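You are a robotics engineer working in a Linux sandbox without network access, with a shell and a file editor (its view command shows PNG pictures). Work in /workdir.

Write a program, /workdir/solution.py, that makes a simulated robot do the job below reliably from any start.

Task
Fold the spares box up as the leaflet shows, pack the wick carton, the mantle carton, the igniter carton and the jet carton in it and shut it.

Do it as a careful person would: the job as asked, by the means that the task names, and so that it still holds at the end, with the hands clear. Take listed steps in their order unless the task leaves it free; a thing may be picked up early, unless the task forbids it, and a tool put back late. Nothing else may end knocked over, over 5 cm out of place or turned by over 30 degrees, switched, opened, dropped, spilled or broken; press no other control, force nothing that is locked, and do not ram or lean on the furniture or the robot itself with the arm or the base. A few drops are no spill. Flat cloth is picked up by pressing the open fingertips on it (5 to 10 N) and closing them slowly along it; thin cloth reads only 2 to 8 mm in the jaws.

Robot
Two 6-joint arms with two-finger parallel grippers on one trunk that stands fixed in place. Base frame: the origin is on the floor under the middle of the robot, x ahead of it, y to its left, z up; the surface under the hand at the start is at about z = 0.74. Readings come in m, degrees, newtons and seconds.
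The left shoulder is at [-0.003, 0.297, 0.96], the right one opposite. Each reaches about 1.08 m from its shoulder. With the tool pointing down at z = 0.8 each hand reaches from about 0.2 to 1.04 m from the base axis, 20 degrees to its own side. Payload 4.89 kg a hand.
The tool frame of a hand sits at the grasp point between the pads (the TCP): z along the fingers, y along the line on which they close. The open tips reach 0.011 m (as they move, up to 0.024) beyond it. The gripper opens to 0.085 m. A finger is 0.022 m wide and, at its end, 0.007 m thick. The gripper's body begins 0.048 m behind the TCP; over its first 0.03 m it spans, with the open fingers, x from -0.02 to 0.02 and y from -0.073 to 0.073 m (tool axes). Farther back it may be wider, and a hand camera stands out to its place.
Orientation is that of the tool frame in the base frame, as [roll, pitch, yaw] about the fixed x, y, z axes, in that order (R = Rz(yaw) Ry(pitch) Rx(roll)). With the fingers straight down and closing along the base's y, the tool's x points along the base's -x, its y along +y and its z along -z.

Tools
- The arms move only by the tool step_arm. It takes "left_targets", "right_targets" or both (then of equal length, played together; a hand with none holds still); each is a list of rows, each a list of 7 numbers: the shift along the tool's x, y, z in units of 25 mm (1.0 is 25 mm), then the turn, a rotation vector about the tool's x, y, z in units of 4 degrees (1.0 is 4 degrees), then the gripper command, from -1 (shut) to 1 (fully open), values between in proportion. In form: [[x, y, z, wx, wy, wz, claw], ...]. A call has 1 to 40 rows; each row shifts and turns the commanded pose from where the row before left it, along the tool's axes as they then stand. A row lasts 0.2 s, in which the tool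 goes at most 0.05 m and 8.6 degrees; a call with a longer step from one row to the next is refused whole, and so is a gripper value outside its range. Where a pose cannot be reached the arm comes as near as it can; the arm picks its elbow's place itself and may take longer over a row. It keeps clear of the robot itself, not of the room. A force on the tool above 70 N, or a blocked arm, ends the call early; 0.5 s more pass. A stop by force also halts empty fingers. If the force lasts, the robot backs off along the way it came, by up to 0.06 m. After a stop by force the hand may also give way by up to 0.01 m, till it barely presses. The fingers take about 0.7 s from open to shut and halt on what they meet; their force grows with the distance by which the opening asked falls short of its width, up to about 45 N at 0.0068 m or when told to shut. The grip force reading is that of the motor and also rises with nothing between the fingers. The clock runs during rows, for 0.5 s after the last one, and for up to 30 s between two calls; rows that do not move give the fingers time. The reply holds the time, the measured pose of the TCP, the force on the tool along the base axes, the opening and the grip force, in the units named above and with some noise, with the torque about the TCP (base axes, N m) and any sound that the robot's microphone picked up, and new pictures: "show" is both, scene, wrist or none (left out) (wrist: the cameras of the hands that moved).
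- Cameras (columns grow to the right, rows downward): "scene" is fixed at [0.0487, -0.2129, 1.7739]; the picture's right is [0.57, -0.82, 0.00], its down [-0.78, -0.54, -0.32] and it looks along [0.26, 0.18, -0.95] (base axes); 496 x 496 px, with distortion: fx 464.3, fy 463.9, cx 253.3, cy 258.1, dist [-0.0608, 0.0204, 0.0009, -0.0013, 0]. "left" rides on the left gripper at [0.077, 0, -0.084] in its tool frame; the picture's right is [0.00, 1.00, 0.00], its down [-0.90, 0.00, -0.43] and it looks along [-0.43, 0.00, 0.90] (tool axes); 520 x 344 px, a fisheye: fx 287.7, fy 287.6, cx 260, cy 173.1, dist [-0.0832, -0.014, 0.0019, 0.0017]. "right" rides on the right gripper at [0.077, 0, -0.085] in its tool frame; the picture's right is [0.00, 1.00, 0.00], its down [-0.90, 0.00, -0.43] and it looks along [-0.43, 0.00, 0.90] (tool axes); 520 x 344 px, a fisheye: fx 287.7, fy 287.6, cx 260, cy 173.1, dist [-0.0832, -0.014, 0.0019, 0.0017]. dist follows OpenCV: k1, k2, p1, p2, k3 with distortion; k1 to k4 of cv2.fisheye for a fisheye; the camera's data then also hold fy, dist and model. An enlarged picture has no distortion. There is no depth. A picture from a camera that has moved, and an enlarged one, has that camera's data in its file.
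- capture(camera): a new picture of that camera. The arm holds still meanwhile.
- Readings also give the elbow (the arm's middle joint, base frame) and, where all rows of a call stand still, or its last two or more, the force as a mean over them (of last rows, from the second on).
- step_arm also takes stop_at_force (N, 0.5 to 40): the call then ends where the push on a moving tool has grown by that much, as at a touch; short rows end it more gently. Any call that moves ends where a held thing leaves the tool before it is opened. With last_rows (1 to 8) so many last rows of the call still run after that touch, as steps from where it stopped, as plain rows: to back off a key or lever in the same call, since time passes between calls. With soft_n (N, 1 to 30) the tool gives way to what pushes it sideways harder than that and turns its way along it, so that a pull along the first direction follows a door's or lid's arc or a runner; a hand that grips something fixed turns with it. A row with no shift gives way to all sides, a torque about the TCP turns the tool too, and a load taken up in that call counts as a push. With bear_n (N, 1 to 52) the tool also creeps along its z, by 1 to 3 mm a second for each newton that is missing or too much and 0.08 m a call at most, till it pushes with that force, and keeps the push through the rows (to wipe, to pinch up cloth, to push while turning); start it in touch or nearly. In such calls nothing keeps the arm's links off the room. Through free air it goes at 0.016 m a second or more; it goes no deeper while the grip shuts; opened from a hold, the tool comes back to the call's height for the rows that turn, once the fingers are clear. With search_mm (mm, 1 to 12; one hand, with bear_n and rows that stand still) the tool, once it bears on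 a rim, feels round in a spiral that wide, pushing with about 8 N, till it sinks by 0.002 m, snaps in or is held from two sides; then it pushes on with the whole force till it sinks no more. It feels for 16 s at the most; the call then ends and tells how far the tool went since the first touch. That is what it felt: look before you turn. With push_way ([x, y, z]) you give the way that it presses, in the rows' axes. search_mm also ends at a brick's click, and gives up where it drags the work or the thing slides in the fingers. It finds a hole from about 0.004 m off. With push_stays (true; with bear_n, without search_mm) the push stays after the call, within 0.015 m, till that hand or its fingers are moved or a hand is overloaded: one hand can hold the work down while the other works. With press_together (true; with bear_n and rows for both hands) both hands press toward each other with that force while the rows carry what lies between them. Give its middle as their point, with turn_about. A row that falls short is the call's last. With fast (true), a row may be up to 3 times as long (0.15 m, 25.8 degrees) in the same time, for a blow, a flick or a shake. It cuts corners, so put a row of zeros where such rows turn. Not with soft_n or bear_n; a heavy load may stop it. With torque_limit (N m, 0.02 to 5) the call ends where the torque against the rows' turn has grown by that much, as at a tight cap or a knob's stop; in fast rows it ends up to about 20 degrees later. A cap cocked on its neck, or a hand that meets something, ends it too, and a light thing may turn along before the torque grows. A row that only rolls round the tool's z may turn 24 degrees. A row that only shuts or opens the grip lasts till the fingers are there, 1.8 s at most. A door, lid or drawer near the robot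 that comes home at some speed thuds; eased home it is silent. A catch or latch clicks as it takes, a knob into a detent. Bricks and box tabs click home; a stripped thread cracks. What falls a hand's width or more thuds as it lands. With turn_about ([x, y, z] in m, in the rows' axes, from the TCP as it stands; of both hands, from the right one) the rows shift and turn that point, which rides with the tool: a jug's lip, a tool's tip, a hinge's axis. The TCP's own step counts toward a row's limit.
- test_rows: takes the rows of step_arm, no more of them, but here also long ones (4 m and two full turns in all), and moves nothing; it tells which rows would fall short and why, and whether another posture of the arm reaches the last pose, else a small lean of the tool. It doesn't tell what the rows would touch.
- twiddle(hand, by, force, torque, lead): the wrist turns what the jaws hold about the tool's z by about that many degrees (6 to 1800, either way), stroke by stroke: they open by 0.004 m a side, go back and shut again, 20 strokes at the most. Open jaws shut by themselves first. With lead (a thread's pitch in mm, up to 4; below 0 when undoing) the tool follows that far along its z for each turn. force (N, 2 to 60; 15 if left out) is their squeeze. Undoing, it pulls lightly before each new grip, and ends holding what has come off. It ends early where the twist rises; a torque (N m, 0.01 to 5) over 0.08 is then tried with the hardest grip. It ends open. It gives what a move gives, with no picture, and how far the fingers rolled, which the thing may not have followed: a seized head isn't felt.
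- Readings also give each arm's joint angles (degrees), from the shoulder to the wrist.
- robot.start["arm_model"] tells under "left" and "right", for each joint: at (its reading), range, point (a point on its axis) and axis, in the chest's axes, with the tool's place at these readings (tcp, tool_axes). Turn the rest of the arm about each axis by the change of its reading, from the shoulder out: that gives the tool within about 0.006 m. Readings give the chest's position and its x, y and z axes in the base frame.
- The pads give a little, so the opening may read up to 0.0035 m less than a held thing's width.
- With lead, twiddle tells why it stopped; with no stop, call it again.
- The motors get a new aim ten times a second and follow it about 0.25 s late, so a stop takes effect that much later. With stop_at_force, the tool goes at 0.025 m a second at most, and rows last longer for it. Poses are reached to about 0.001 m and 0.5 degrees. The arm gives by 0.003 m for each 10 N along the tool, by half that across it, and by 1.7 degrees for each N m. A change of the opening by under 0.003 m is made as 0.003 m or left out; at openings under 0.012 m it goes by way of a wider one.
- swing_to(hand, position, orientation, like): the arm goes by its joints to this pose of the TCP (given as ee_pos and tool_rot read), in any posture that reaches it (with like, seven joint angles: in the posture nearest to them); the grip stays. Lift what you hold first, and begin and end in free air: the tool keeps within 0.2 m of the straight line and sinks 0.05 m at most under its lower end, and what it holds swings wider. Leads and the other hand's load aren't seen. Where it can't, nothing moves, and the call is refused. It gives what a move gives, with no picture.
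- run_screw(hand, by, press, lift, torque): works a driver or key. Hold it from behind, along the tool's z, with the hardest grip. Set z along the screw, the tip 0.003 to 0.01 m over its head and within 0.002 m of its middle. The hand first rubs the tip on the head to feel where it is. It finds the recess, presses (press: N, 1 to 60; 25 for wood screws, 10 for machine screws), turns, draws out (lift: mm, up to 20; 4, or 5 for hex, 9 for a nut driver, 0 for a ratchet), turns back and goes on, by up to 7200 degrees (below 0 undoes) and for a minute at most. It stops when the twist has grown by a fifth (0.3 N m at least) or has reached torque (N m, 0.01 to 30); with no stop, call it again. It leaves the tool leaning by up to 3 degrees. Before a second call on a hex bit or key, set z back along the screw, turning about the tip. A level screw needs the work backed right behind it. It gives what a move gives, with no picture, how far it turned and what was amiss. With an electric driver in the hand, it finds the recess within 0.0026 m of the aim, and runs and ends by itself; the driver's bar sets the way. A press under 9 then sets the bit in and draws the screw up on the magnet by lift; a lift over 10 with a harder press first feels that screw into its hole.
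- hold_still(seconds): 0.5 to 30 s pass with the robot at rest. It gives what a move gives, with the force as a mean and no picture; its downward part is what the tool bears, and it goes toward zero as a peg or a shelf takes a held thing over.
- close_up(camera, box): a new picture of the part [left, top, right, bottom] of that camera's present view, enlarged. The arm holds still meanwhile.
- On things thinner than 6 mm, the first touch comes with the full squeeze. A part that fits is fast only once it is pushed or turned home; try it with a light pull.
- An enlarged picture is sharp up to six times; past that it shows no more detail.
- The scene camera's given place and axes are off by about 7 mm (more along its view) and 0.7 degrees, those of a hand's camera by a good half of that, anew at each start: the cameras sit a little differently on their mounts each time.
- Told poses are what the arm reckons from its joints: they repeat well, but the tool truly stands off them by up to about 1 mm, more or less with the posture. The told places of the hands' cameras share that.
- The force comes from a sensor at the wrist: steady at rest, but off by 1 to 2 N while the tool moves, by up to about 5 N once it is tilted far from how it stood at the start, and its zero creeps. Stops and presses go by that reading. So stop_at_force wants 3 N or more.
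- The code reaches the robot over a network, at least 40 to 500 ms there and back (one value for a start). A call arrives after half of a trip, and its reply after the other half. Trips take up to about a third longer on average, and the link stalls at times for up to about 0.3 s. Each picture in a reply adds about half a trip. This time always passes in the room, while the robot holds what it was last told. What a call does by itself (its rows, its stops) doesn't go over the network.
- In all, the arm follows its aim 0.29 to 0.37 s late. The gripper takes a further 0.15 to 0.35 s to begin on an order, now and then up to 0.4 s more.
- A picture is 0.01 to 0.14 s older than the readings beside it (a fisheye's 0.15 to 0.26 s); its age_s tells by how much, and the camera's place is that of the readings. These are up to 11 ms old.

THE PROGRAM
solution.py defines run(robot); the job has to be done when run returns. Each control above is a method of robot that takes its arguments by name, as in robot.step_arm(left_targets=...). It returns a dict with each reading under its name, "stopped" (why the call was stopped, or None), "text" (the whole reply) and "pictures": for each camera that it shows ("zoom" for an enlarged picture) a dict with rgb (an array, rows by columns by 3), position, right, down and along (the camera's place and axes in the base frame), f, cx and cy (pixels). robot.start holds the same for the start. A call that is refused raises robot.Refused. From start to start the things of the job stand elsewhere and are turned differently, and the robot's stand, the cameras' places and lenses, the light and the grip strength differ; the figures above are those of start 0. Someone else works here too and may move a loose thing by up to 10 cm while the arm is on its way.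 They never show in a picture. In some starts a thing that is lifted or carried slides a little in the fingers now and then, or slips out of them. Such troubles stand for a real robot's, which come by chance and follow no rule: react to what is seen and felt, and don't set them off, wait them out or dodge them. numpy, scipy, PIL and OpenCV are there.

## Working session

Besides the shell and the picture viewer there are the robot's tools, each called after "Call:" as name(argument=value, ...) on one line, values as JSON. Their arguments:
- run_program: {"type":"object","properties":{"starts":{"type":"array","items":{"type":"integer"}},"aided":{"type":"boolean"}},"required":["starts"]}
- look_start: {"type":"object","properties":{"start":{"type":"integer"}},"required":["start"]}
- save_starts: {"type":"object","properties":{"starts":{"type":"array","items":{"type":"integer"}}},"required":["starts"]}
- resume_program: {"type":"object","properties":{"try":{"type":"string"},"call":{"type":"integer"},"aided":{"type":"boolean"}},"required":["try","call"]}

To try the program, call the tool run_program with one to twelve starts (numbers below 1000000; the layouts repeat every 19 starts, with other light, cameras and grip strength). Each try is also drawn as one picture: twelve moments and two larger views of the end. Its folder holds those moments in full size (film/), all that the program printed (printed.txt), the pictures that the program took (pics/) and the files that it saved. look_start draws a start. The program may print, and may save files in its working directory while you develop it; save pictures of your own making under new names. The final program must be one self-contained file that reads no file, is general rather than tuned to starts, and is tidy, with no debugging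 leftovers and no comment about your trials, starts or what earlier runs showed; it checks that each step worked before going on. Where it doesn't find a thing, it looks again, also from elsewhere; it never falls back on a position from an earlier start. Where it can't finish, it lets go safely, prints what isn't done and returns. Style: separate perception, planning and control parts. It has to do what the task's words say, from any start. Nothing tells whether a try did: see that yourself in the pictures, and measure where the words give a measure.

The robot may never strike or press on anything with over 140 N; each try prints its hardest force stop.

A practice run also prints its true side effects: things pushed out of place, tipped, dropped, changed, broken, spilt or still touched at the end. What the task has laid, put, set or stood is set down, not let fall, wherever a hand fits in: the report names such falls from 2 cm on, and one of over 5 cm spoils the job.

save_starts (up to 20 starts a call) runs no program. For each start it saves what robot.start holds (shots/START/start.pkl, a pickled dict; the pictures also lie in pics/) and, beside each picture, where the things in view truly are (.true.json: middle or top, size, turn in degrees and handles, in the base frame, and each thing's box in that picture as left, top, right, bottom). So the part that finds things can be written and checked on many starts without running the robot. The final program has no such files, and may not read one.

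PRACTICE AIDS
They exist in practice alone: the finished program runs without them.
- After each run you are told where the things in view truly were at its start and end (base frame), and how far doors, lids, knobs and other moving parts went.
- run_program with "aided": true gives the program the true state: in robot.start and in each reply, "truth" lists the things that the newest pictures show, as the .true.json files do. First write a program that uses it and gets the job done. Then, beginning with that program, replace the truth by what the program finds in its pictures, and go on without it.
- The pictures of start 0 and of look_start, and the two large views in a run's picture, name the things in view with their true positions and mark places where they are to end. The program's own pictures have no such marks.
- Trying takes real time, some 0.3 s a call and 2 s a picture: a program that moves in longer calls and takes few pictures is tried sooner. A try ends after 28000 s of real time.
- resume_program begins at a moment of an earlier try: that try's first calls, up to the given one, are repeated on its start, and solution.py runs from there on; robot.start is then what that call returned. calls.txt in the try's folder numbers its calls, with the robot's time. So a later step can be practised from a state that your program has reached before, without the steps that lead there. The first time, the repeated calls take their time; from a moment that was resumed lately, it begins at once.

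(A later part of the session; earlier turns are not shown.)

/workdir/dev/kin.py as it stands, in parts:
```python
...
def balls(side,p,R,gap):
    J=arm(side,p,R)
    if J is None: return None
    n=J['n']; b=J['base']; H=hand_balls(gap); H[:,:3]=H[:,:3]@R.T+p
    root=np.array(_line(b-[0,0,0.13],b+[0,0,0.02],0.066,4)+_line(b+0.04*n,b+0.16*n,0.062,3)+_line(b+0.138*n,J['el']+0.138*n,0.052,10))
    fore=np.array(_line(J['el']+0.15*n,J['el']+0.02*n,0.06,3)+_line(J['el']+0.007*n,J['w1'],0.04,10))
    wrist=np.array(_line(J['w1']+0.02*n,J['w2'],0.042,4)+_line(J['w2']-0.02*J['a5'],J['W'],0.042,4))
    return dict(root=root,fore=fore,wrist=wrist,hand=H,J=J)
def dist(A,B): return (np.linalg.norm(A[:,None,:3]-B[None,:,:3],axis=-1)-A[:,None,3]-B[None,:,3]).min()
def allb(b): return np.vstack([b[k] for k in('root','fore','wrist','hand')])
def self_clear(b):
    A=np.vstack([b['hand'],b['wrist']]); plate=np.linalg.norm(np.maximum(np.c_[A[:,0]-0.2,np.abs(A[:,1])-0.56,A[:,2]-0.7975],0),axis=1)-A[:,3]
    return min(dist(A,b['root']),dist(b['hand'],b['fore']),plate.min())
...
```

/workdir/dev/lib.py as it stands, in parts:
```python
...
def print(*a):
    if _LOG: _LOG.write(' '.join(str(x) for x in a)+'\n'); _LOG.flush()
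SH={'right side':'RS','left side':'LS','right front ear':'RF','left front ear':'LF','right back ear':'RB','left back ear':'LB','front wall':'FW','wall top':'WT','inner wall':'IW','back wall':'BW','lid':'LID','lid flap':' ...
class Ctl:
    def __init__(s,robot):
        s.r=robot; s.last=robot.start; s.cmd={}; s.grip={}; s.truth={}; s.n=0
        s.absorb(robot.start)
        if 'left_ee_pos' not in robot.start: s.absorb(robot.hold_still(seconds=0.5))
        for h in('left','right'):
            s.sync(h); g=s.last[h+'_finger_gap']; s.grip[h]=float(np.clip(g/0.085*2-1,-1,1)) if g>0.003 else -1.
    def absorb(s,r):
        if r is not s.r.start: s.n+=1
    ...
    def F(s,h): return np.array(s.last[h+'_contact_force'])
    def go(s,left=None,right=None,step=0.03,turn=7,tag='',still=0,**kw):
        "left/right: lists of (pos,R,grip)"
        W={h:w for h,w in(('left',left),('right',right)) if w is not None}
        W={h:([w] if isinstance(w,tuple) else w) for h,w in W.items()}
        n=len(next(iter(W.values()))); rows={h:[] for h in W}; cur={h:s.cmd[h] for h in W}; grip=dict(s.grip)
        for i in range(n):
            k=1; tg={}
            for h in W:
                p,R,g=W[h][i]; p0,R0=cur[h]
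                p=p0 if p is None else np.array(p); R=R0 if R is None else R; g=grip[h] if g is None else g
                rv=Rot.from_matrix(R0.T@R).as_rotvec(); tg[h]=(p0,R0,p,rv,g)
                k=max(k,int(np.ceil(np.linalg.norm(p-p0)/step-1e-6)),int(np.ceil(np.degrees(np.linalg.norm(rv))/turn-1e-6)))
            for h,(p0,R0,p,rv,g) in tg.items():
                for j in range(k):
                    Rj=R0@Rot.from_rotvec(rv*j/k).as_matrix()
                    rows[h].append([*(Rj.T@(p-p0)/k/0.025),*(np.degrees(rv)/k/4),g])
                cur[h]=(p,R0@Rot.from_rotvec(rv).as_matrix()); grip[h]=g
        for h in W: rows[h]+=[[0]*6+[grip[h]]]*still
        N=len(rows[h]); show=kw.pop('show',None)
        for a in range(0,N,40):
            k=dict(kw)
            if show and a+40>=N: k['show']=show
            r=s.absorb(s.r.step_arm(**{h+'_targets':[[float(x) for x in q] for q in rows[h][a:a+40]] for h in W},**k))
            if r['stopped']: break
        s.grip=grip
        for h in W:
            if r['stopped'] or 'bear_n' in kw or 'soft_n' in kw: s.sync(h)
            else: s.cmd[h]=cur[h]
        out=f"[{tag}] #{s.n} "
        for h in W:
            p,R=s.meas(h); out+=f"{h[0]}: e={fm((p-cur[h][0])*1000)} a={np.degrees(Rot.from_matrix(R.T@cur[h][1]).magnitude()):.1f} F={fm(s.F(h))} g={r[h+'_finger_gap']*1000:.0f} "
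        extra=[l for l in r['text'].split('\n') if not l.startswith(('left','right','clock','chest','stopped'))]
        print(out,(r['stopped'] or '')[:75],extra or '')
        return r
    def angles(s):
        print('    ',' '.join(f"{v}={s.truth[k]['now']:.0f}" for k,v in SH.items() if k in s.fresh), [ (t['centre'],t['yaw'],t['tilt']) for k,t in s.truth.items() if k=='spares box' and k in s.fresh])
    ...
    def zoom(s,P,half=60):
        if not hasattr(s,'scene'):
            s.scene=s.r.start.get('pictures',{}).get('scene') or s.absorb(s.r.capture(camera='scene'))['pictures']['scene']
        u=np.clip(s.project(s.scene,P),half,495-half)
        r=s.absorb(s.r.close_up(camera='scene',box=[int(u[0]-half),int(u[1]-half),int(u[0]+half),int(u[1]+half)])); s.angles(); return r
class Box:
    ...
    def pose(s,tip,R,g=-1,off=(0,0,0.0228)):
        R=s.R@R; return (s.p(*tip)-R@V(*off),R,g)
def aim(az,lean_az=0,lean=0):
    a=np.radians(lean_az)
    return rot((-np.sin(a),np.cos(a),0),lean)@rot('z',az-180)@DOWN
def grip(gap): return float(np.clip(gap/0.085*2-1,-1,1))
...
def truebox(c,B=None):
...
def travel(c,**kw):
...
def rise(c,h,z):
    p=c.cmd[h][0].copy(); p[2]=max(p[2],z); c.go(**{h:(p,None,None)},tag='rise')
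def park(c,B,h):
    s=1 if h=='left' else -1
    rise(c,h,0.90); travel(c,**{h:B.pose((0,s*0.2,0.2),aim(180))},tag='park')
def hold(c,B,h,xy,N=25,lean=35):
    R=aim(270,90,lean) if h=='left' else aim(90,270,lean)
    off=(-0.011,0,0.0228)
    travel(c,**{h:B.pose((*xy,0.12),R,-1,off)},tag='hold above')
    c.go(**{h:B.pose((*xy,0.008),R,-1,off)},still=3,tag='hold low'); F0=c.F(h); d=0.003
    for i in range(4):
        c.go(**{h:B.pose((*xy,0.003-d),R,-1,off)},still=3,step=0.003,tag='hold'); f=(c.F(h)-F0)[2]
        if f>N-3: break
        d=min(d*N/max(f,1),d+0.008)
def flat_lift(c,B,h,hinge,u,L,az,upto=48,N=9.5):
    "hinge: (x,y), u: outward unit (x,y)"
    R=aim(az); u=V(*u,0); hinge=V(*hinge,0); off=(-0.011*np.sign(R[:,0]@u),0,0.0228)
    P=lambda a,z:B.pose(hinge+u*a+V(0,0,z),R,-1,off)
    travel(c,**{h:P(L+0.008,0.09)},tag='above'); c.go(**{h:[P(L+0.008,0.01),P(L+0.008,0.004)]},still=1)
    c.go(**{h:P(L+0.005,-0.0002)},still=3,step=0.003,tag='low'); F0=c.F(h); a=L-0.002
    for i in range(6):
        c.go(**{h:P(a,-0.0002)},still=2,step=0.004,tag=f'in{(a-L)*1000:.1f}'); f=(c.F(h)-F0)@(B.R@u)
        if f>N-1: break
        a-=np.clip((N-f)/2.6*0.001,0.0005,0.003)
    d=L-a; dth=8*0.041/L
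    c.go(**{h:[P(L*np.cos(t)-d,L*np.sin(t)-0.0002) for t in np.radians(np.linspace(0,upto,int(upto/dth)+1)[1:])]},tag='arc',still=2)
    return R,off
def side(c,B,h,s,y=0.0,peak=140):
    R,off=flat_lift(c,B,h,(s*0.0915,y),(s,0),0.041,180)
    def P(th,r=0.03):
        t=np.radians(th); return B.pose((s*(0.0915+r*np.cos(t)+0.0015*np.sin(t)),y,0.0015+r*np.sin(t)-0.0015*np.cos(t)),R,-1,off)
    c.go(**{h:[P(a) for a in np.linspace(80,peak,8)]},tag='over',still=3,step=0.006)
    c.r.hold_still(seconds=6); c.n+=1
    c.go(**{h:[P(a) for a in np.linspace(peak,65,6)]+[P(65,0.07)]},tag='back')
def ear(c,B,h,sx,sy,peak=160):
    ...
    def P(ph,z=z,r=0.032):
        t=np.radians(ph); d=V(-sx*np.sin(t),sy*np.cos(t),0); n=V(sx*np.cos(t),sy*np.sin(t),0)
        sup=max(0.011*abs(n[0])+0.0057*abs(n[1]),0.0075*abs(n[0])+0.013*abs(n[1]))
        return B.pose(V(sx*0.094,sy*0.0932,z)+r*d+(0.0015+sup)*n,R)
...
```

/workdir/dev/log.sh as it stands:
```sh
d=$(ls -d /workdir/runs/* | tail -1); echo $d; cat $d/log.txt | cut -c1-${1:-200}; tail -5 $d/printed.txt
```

View /workdir/v/m.png

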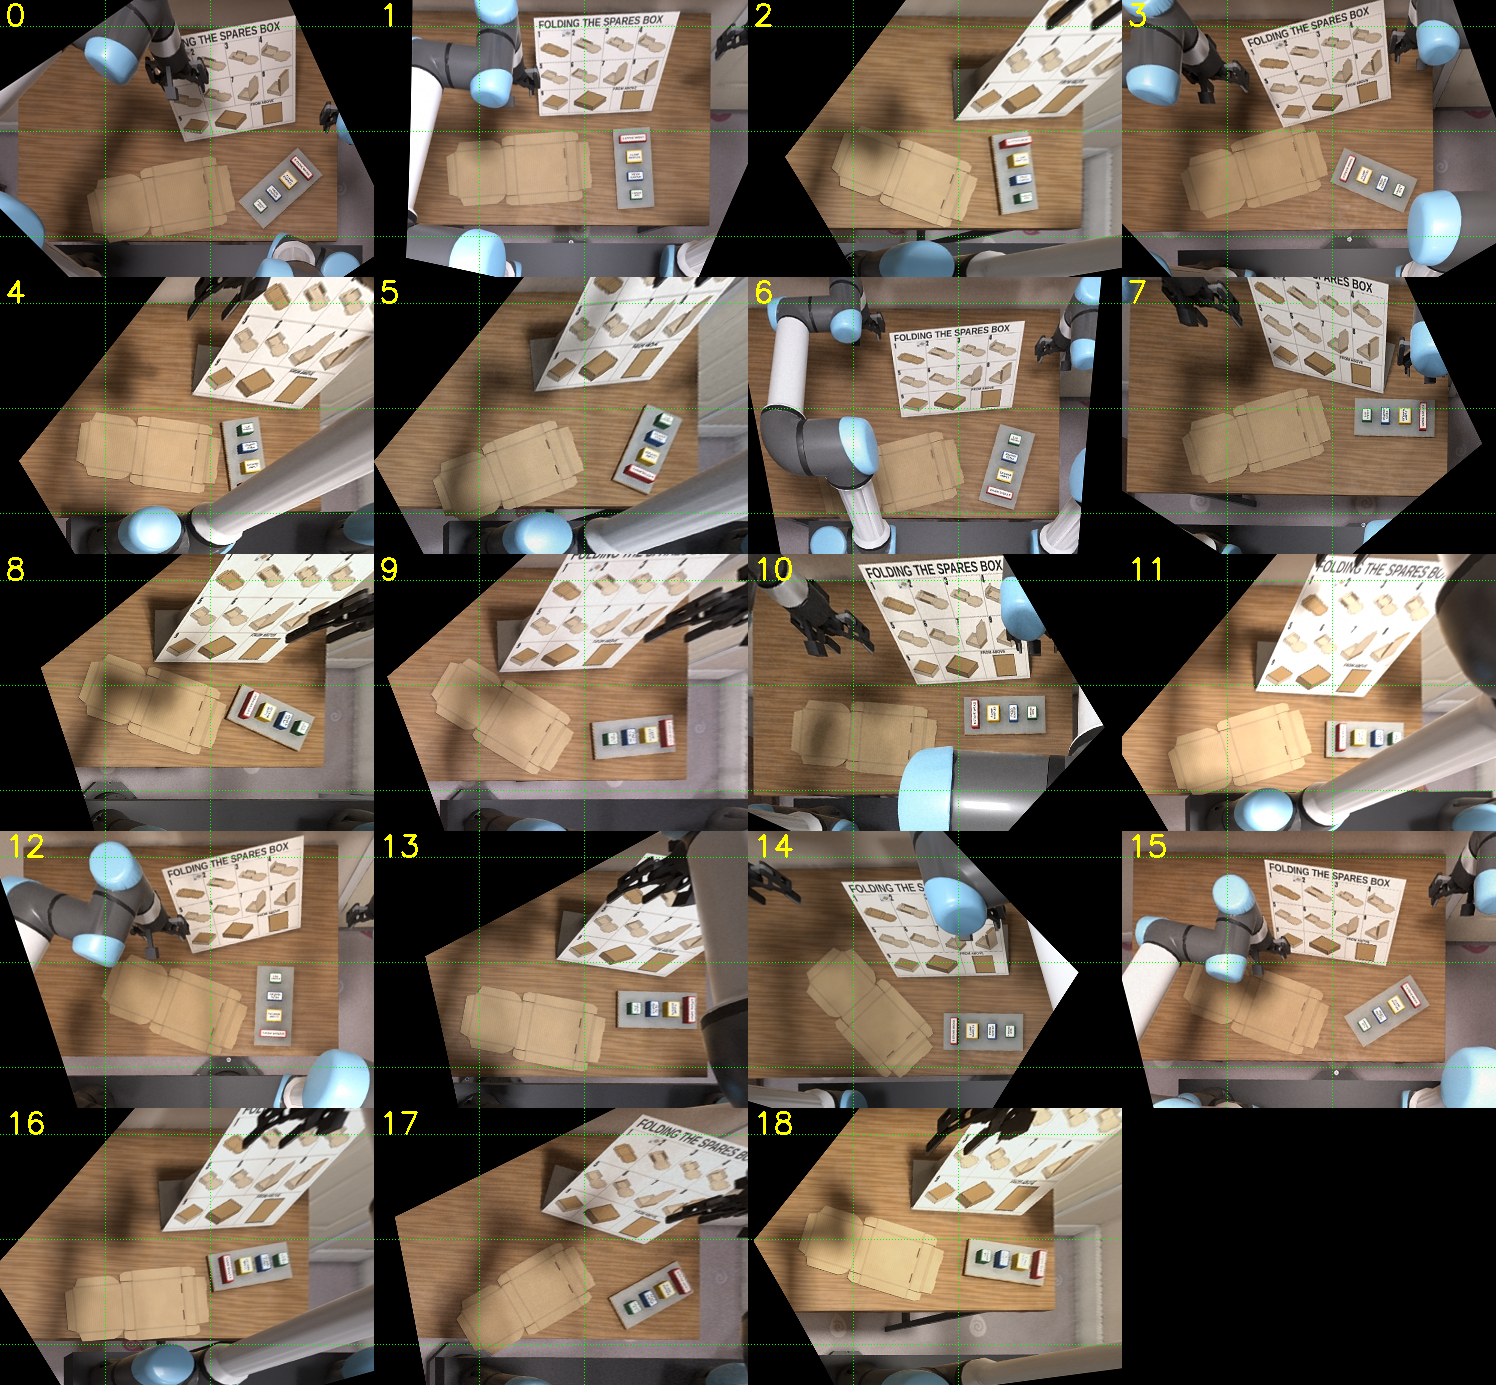

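```bash
cd /workdir
sed -i 's/A\[:,0\]-0.2,/A[:,0]-0.15,/' dev/kin.py
python3 - <<'E'
s=open('/workdir/dev/lib.py').read()
s=s.replace("class Ctl:","import kin\nclass Ctl:")
s=s.replace("""            for h,(p0,R0,p,rv,g) in tg.items():
                for j in range(k):""","""            for j in range(1,k+1):
                now=dict(cur)
                for h,(p0,R0,p,rv,g) in tg.items(): now[h]=(p0+(p-p0)*j/k,R0@Rot.from_rotvec(rv*j/k).as_matrix())
                b={h:kin.balls(h,*now.get(h,s.cmd[h]),((tg[h][4] if h in tg else s.grip[h])+1)*0.0425) for h in('left','right')}
                if None in b.values(): raise RuntimeError('out of reach '+tag)
                cl=min(cl,kin.dist(kin.allb(b['left']),kin.allb(b['right'])),*[kin.self_clear(b[h]) for h in W])
            if cl<0: raise RuntimeError(f'collision {tag} {i} {cl}')
            for h,(p0,R0,p,rv,g) in tg.items():
                for j in range(k):""")
s=s.replace("grip=dict(s.grip)\n","grip=dict(s.grip); cl=1\n")
s=s.replace("""out=f"[{tag}] #{s.n} \"""","""out=f"[{tag}] #{s.n} "+(f"cl={cl*1000:.0f} " if cl<0.02 else "")""")
s=s.replace("extra or '')\n","extra or '')\n        if r['stopped'] and 'stop_at_force' not in kw: raise RuntimeError(r['stopped'])\n")
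s=s.replace("def hold(c,B,h,xy,N=25,lean=35)","def hold(c,B,h,xy,N=30,lean=45)")
s=s.replace("upto=48,N=9.5","upto=48,N=14")
a=s.index("    c.go(**{h:P(L+0.005,-0.0002)}"); b=s.index("    return R,off")
s=s[:a]+'''    c.go(**{h:P(L+0.005,0.0005)},still=3,step=0.003,tag='low'); F0=c.F(h); a=L-0.004; z0=-0.0015
    for i in range(6):
        c.go(**{h:P(a,z0)},still=2,step=0.004,tag=f'in{(a-L)*1000:.1f}'); f=(c.F(h)-F0)@(B.R@u)
        if f>N-1.5: break
        a-=np.clip((N-f)/2.6*0.001,0.0005,0.003)
    d=L-a; dth=8*0.041/L
    c.go(**{h:[P(L*np.cos(t)-d,L*np.sin(t)+z0) for t in np.radians(np.linspace(0,upto,int(upto/dth)+1)[1:])]},tag='arc',still=2)
    if (c.F(h)-F0)@(B.R@u)<1.5: raise RuntimeError('slipped')
'''+s[b:]
open('/workdir/dev/lib.py','w').write(s)
E
cat > solution.py <<'E'
import sys; sys.path.insert(0,'/workdir/dev')
from lib import *
def run(robot):
    c=Ctl(robot); B=truebox(c)
    park(c,B,'right')
    hold(c,B,'left',(0,0.05)); B=truebox(c,B)
    for s in (1,-1):
        side(c,B,'right',s,0.0); rise(c,'right',0.85); travel(c,right=B.pose((0,-0.12,0.1),aim(180))); B=truebox(c,B)
    for s in (-1,1):
        ear(c,B,'right',s,-1); B=truebox(c,B)
    park(c,B,'right'); park(c,B,'left'); hold(c,B,'right',(0,-0.02),15,35); B=truebox(c,B)
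    for s in (-1,1):
        ear(c,B,'left',s,1); B=truebox(c,B)
    park(c,B,'left'); park(c,B,'right'); hold(c,B,'left',(0,0.04)); B=truebox(c,B)
E
```

```text
(no output)
```

Call:
run_program(starts=[1], aided=true)

```text
start 1: the program crashed; ended at 32 s after 14 calls; force stops 0; side effects: spares box is still touched; picture: runs/013_start1/film.png
truly, at the start (base frame, m): spares box middle [0.446, 0.158, 0.741], turned 5.0 degrees; wick carton middle [0.553, -0.18, 0.759], turned -86.0 degrees; spares box inside top [0.446, 0.16, 0.743], turned 5.0 degrees; mantle carton middle [0.486, -0.184, 0.759], turned -86.0 degrees; igniter carton middle [0.414, -0.189, 0.759], turned -86.0 degrees; jet carton middle [0.346, -0.194, 0.759], turned -86.0 degrees; spares box right back ear middle [0.548, 0.283, 0.741], turned to 0.0 degrees (shut 90.0, open 0.0); spares box right side middle [0.558, 0.167, 0.741], turned to 0.0 degrees (shut 90.0, open 0.0); spares box back wall middle [0.437, 0.275, 0.741], turned to -0.0 degrees (shut 90.0, open 0.0); spares box right lid wing middle [0.53, 0.397, 0.741], turned to 0.0 degrees (shut 90.0, open 0.0); spares box right front ear middle [0.567, 0.049, 0.741], turned to 0.0 degrees (shut 90.0, open 0.0); spares box lid middle [0.428, 0.386, 0.741], turned to 0.0 degrees (shut 90.0, open 0.0); spares box front wall middle [0.455, 0.041, 0.741], turned to -0.0 degrees (shut 90.0, open 0.0); spares box wall top middle [0.457, 0.018, 0.741], turned to 0.0 degrees (shut 90.0, open 0.0); spares box left back ear middle [0.326, 0.265, 0.741], turned to 0.0 degrees (shut 90.0, open 0.0); spares box left side middle [0.335, 0.149, 0.741], turned to 0.0 degrees (shut 90.0, open 0.0)
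truly, at the end (base frame, m): spares box middle [0.446, 0.158, 0.741], turned 4.0 degrees; wick carton middle [0.553, -0.18, 0.759], turned -86.0 degrees; spares box inside top [0.446, 0.16, 0.743], turned 4.0 degrees; mantle carton middle [0.486, -0.184, 0.759], turned -86.0 degrees; igniter carton middle [0.414, -0.189, 0.759], turned -86.0 degrees; jet carton middle [0.346, -0.194, 0.759], turned -86.0 degrees; spares box right side middle [0.557, 0.166, 0.742], turned to 0.1 degrees (shut 90.0, open 0.0); spares box back wall middle [0.437, 0.275, 0.742], turned to 0.0 degrees (shut 90.0, open 0.0); spares box right back ear middle [0.549, 0.282, 0.742], turned to 0.0 degrees (shut 90.0, open 0.0); spares box left back ear middle [0.326, 0.266, 0.742], turned to 0.0 degrees (shut 90.0, open 0.0); spares box left side middle [0.334, 0.15, 0.742], turned to 0.0 degrees (shut 90.0, open 0.0); spares box right front ear middle [0.566, 0.048, 0.742], turned to 0.0 degrees (shut 90.0, open 0.0); spares box lid middle [0.429, 0.386, 0.742], turned to -0.0 degrees (shut 90.0, open 0.0); spares box front wall middle [0.454, 0.042, 0.742], turned to 0.0 degrees (shut 90.0, open 0.0); spares box wall top middle [0.456, 0.018, 0.742], turned to -0.0 degrees (shut 90.0, open 0.0); spares box left lid wing middle [0.327, 0.382, 0.742], turned to 0.0 degrees (shut 90.0, open 0.0)
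truly, parts that move: spares box right back ear turns from 90 (shut) to 0 (open) degrees: 0 at the start, 0 to 0 on the way, 0 at the end; spares box right side turns from 90 (shut) to 0 (open) degrees: 0 at the start, 0 to 0.1 on the way, 0.1 at the end; spares box back wall turns from 90 (shut) to 0 (open) degrees: -0 at the start, -0 to -0 on the way, 0 at the end; spares box right lid wing turns from 90 (shut) to 0 (open) degrees: 0 at the start, 0 to 0 on the way, 0 at the end; spares box right front ear turns from 90 (shut) to 0 (open) degrees: 0 at the start, 0 to 0 on the way, 0 at the end; spares box lid turns from 90 (shut) to 0 (open) degrees: 0 at the start, 0 to 0 on the way, -0 at the end; spares box front wall turns from 90 (shut) to 0 (open) degrees: -0 at the start, -0 to -0 on the way, 0 at the end; spares box wall top turns from 90 (shut) to 0 (open) degrees: 0 at the start, 0 to 0 on the way, -0 at the end
Traceback (most recent call last):
  File "solution.py", line 8, in run
    side(c,B,'right',s,0.0); rise(c,'right',0.85); travel(c,right=B.pose((0,-0.12,0.1),aim(180))); B=truebox(c,B)
    ~~~~^^^^^^^^^^^^^^^^^^^
  File "/workdir/dev/lib.py", line 146, in side
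    R,off=flat_lift(c,B,h,(s*0.0915,y),(s,0),0.041,180)
          ~~~~~~~~~^^^^^^^^^^^^^^^^^^^^^^^^^^^^^^^^^^^^
  File "/workdir/dev/lib.py", line 143, in flat_lift
    if (c.F(h)-F0)@(B.R@u)<1.5: raise RuntimeError('slipped')
                                ^^^^^^^^^^^^^^^^^^^^^^^^^^^^^
RuntimeError: slipped
```

```bash
cd /workdir; dev/log.sh 130 | grep -v -E '^\[(above|back|rise|park|hold above|hold low|ear above|low|)\] #[0-9]+ [lr]'
```

```text
/workdir/runs/013_start1
   box [0.4464 0.158 ] 4.42 5
[hold] #5 l: e=(-0.4,-0.0,3.2) a=0.5 F=(-2.6,-2.4,14.4) g=0   
[hold] #6 l: e=(-0.4,0.1,6.7) a=0.8 F=(-4.6,-3.2,26.4) g=0   
[hold] #7 l: e=(-0.4,0.2,7.8) a=1.0 F=(-5.1,-3.2,29.7) g=0   
     RS=0 LS=0 RB=0 LB=0 FW=0 WT=-0 BW=0 LID=-0 LW=0 RW=0 [([0.446, 0.158, 0.741], 4.0, 0)]
   box [0.4464 0.158 ] 4.42 5
[in-4.0] #12 r: e=(2.8,0.5,1.6) a=0.5 F=(6.6,1.4,2.2) g=0   
[in-6.8] #13 r: e=(5.2,0.5,1.7) a=0.8 F=(13.1,1.3,1.4) g=0   
[arc] #14 r: e=(-0.1,0.7,0.2) a=0.1 F=(-0.6,-0.2,0.7) g=0   
          ~~~~~~~~~^^^^^^^^^^^^^^^^^^^^^^^^^^^^^^^^^^^^
  File "/workdir/dev/lib.py", line 143, in flat_lift
    if (c.F(h)-F0)@(B.R@u)<1.5: raise RuntimeError('slipped')
                                ^^^^^^^^^^^^^^^^^^^^^^^^^^^^^
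RuntimeError: slipped
```

```bash
cd /workdir; cat > solution.py <<'E'
import sys; sys.path.insert(0,'/workdir/dev')
from lib import *
def run(robot):
    c=Ctl(robot); B=Box(0.446,0.1582,4.2); h='right'
    def trial(name,R,g,off,y,d,z0,zs):
        print('==',name); L=0.041
        P=lambda a,z:B.pose((0.0915+a,y,z),R,g,off)
        travel(c,right=P(L+0.008,0.03)); c.go(right=P(L+0.005,0.0005),still=3,tag='low'); 
        c.go(right=P(L+0.002,z0),still=3,tag='down')
        c.go(right=P(L-d,z0),still=3,tag='in',step=0.003)
        for z in zs:
            c.go(right=P(np.sqrt(L*L-max(z,0)**2)-d,z),still=2,tag=f'z{z*1000:.1f}'); 
            if c.F(h)[0]<1.5: break
            c.zoom(B.p(0.12,-0.09,0),20)
        c.go(right=P(L+0.008,0.03)); c.zoom(B.p(0.12,-0.09,0),20)
        return c.truth['right front ear']['centre'][2]>0.745
    old=c.angles
    c.angles=lambda:print('      ',[(k,c.truth[k].get('now'),c.truth[k]['centre'][2]) for k in c.fresh if k in('right side',)])
    zs=[0,0.001,0.002,0.003,0.004,0.005,0.006,0.008]
    trial('side face',aim(180),-1,(0.011,0,0.0228),0,0.0068,-0.0015,zs)
    trial('pad',aim(270,0,4),1,(0,-0.0426,0.0095),-0.02,0.0058,-0.001,zs)
E
```

```text
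(no output)
```

Call:
resume_program(try="013_start1", call=9, aided=true)

```text
start 1: the program ran to its end; ended at 78 s after 45 calls; force stops 0; side effects: spares box is still touched; picture: runs/014_start1/film.png
truly, at the start (base frame, m): spares box middle [0.446, 0.158, 0.741], turned 5.0 degrees; wick carton middle [0.553, -0.18, 0.759], turned -86.0 degrees; spares box inside top [0.446, 0.16, 0.743], turned 5.0 degrees; mantle carton middle [0.486, -0.184, 0.759], turned -86.0 degrees; igniter carton middle [0.414, -0.189, 0.759], turned -86.0 degrees; jet carton middle [0.346, -0.194, 0.759], turned -86.0 degrees; spares box right back ear middle [0.548, 0.283, 0.741], turned to 0.0 degrees (shut 90.0, open 0.0); spares box right side middle [0.558, 0.167, 0.741], turned to 0.0 degrees (shut 90.0, open 0.0); spares box back wall middle [0.437, 0.275, 0.741], turned to -0.0 degrees (shut 90.0, open 0.0); spares box right lid wing middle [0.53, 0.397, 0.741], turned to 0.0 degrees (shut 90.0, open 0.0); spares box right front ear middle [0.567, 0.049, 0.741], turned to 0.0 degrees (shut 90.0, open 0.0); spares box lid middle [0.428, 0.386, 0.741], turned to 0.0 degrees (shut 90.0, open 0.0); spares box front wall middle [0.455, 0.041, 0.741], turned to -0.0 degrees (shut 90.0, open 0.0); spares box wall top middle [0.457, 0.018, 0.741], turned to 0.0 degrees (shut 90.0, open 0.0); spares box left back ear middle [0.326, 0.265, 0.741], turned to 0.0 degrees (shut 90.0, open 0.0); spares box left side middle [0.335, 0.149, 0.741], turned to 0.0 degrees (shut 90.0, open 0.0)
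truly, at the end (base frame, m): spares box middle [0.445, 0.158, 0.741], turned 3.0 degrees; wick carton middle [0.553, -0.18, 0.759], turned -86.0 degrees; spares box inside top [0.445, 0.16, 0.743], turned 3.0 degrees; mantle carton middle [0.486, -0.184, 0.759], turned -86.0 degrees; igniter carton middle [0.414, -0.189, 0.759], turned -86.0 degrees; jet carton middle [0.346, -0.194, 0.759], turned -86.0 degrees; spares box right side middle [0.557, 0.165, 0.741], turned to 0.0 degrees (shut 90.0, open 0.0); spares box back wall middle [0.438, 0.275, 0.741], turned to 0.0 degrees (shut 90.0, open 0.0); spares box right front ear middle [0.564, 0.047, 0.742], turned to 0.0 degrees (shut 90.0, open 0.0); spares box left back ear middle [0.327, 0.267, 0.742], turned to 0.0 degrees (shut 90.0, open 0.0); spares box right back ear middle [0.55, 0.281, 0.742], turned to 0.0 degrees (shut 90.0, open 0.0); spares box left side middle [0.334, 0.151, 0.742], turned to 0.0 degrees (shut 90.0, open 0.0); spares box front wall middle [0.452, 0.041, 0.742], turned to 0.0 degrees (shut 90.0, open 0.0); spares box wall top middle [0.454, 0.018, 0.742], turned to -0.0 degrees (shut 90.0, open 0.0); spares box lid middle [0.431, 0.386, 0.742], turned to -0.0 degrees (shut 90.0, open 0.0); spares box inner wall middle [0.455, -0.005, 0.742], turned to -0.0 degrees (shut 90.0, open 0.0)
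truly, parts that move: spares box right back ear turns from 90 (shut) to 0 (open) degrees: 0 at the start, 0 to 0 on the way, 0 at the end; spares box right side turns from 90 (shut) to 0 (open) degrees: 0 at the start, 0 to 10.7 on the way, 0 at the end; spares box back wall turns from 90 (shut) to 0 (open) degrees: -0 at the start, -0 to -0 on the way, 0 at the end; spares box right lid wing turns from 90 (shut) to 0 (open) degrees: 0 at the start, 0 to 0 on the way, 0 at the end; spares box right front ear turns from 90 (shut) to 0 (open) degrees: 0 at the start, 0 to 0 on the way, 0 at the end; spares box lid turns from 90 (shut) to 0 (open) degrees: 0 at the start, 0 to 0 on the way, -0 at the end; spares box front wall turns from 90 (shut) to 0 (open) degrees: -0 at the start, -0 to -0 on the way, 0 at the end; spares box wall top turns from 90 (shut) to 0 (open) degrees: 0 at the start, 0 to 0 on the way, -0 at the end
```

```bash
cd /workdir; dev/log.sh 130
```

```text
/workdir/runs/014_start1
== side face
[] #1 r: e=(1.2,0.6,0.3) a=0.3 F=(-0.3,0.4,0.6) g=0   
[low] #2 r: e=(1.0,0.4,0.4) a=0.3 F=(-0.3,-0.4,-0.1) g=0   
[down] #3 r: e=(0.6,0.2,1.6) a=0.2 F=(0.9,0.3,2.2) g=0   
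[in] #4 r: e=(5.5,0.4,1.7) a=0.6 F=(12.0,1.9,0.4) g=0   
[z0.0] #5 r: e=(5.2,0.1,0.6) a=0.6 F=(12.0,2.8,-0.9) g=0   
       [('right side', 0.7, 0.742)]
[z1.0] #8 r: e=(4.9,-0.1,0.2) a=0.6 F=(11.6,1.1,-1.3) g=0   
       [('right side', 1.2, 0.742)]
[z2.0] #10 r: e=(5.0,-0.2,0.2) a=0.6 F=(11.1,0.9,-1.9) g=0   
       [('right side', 2.7, 0.742)]
[z3.0] #12 r: e=(4.9,-0.1,0.0) a=0.6 F=(10.8,0.9,-1.8) g=0   
       [('right side', 4.0, 0.743)]
[z4.0] #14 r: e=(4.9,-0.3,-0.1) a=0.6 F=(10.8,0.5,-1.6) g=0   
       [('right side', 5.2, 0.743)]
[z5.0] #16 r: e=(4.6,-0.4,-0.4) a=0.6 F=(10.5,0.2,-1.8) g=0   
       [('right side', 6.3, 0.744)]
[z6.0] #18 r: e=(4.5,-0.4,-0.6) a=0.6 F=(10.9,0.4,-1.9) g=0   
       [('right side', 7.3, 0.744)]
[z8.0] #20 r: e=(4.4,-0.7,-0.3) a=0.6 F=(10.9,0.9,-3.4) g=0   
       [('right side', 10.7, 0.745)]
[] #22 r: e=(1.0,0.3,0.9) a=0.2 F=(-1.0,-0.2,-0.1) g=0   
       [('right side', 0.0, 0.741)]
== pad
[] #24 r: e=(1.4,1.1,0.6) a=0.3 F=(-0.2,0.0,0.1) g=85   
[low] #25 r: e=(0.6,0.5,0.2) a=0.4 F=(-0.4,-0.1,0.5) g=85   
[down] #26 r: e=(1.9,1.1,1.4) a=0.5 F=(1.6,-1.0,2.2) g=85   
[in] #27 r: e=(3.6,0.7,1.4) a=0.4 F=(7.8,2.4,0.0) g=86   
[z0.0] #28 r: e=(3.6,0.7,0.4) a=0.5 F=(8.0,2.1,0.0) g=86   
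       [('right side', 0.0, 0.742)]
[z1.0] #30 r: e=(3.5,1.0,0.2) a=0.5 F=(7.3,0.8,-0.7) g=85   
       [('right side', 1.0, 0.742)]
[z2.0] #32 r: e=(3.6,0.9,0.5) a=0.5 F=(7.5,0.7,-1.1) g=85   
       [('right side', 2.8, 0.742)]
[z3.0] #34 r: e=(3.5,0.7,0.4) a=0.5 F=(7.2,0.8,-1.5) g=85   
       [('right side', 4.3, 0.743)]
[z4.0] #36 r: e=(3.5,0.8,0.2) a=0.5 F=(7.2,0.4,-1.6) g=85   
       [('right side', 5.5, 0.743)]
[z5.0] #38 r: e=(3.4,0.9,0.1) a=0.4 F=(7.5,0.9,-2.9) g=85   
       [('right side', 6.5, 0.744)]
[z6.0] #40 r: e=(3.4,0.6,-0.2) a=0.4 F=(7.7,0.7,-2.9) g=85   
       [('right side', 7.4, 0.744)]
[z8.0] #42 r: e=(3.5,0.6,-0.5) a=0.5 F=(8.2,0.8,-3.4) g=85   
       [('right side', 10.0, 0.745)]
[] #44 r: e=(1.0,0.6,1.4) a=0.4 F=(-0.6,-0.4,-0.3) g=85   
       [('right side', -0.0, 0.741)]
```

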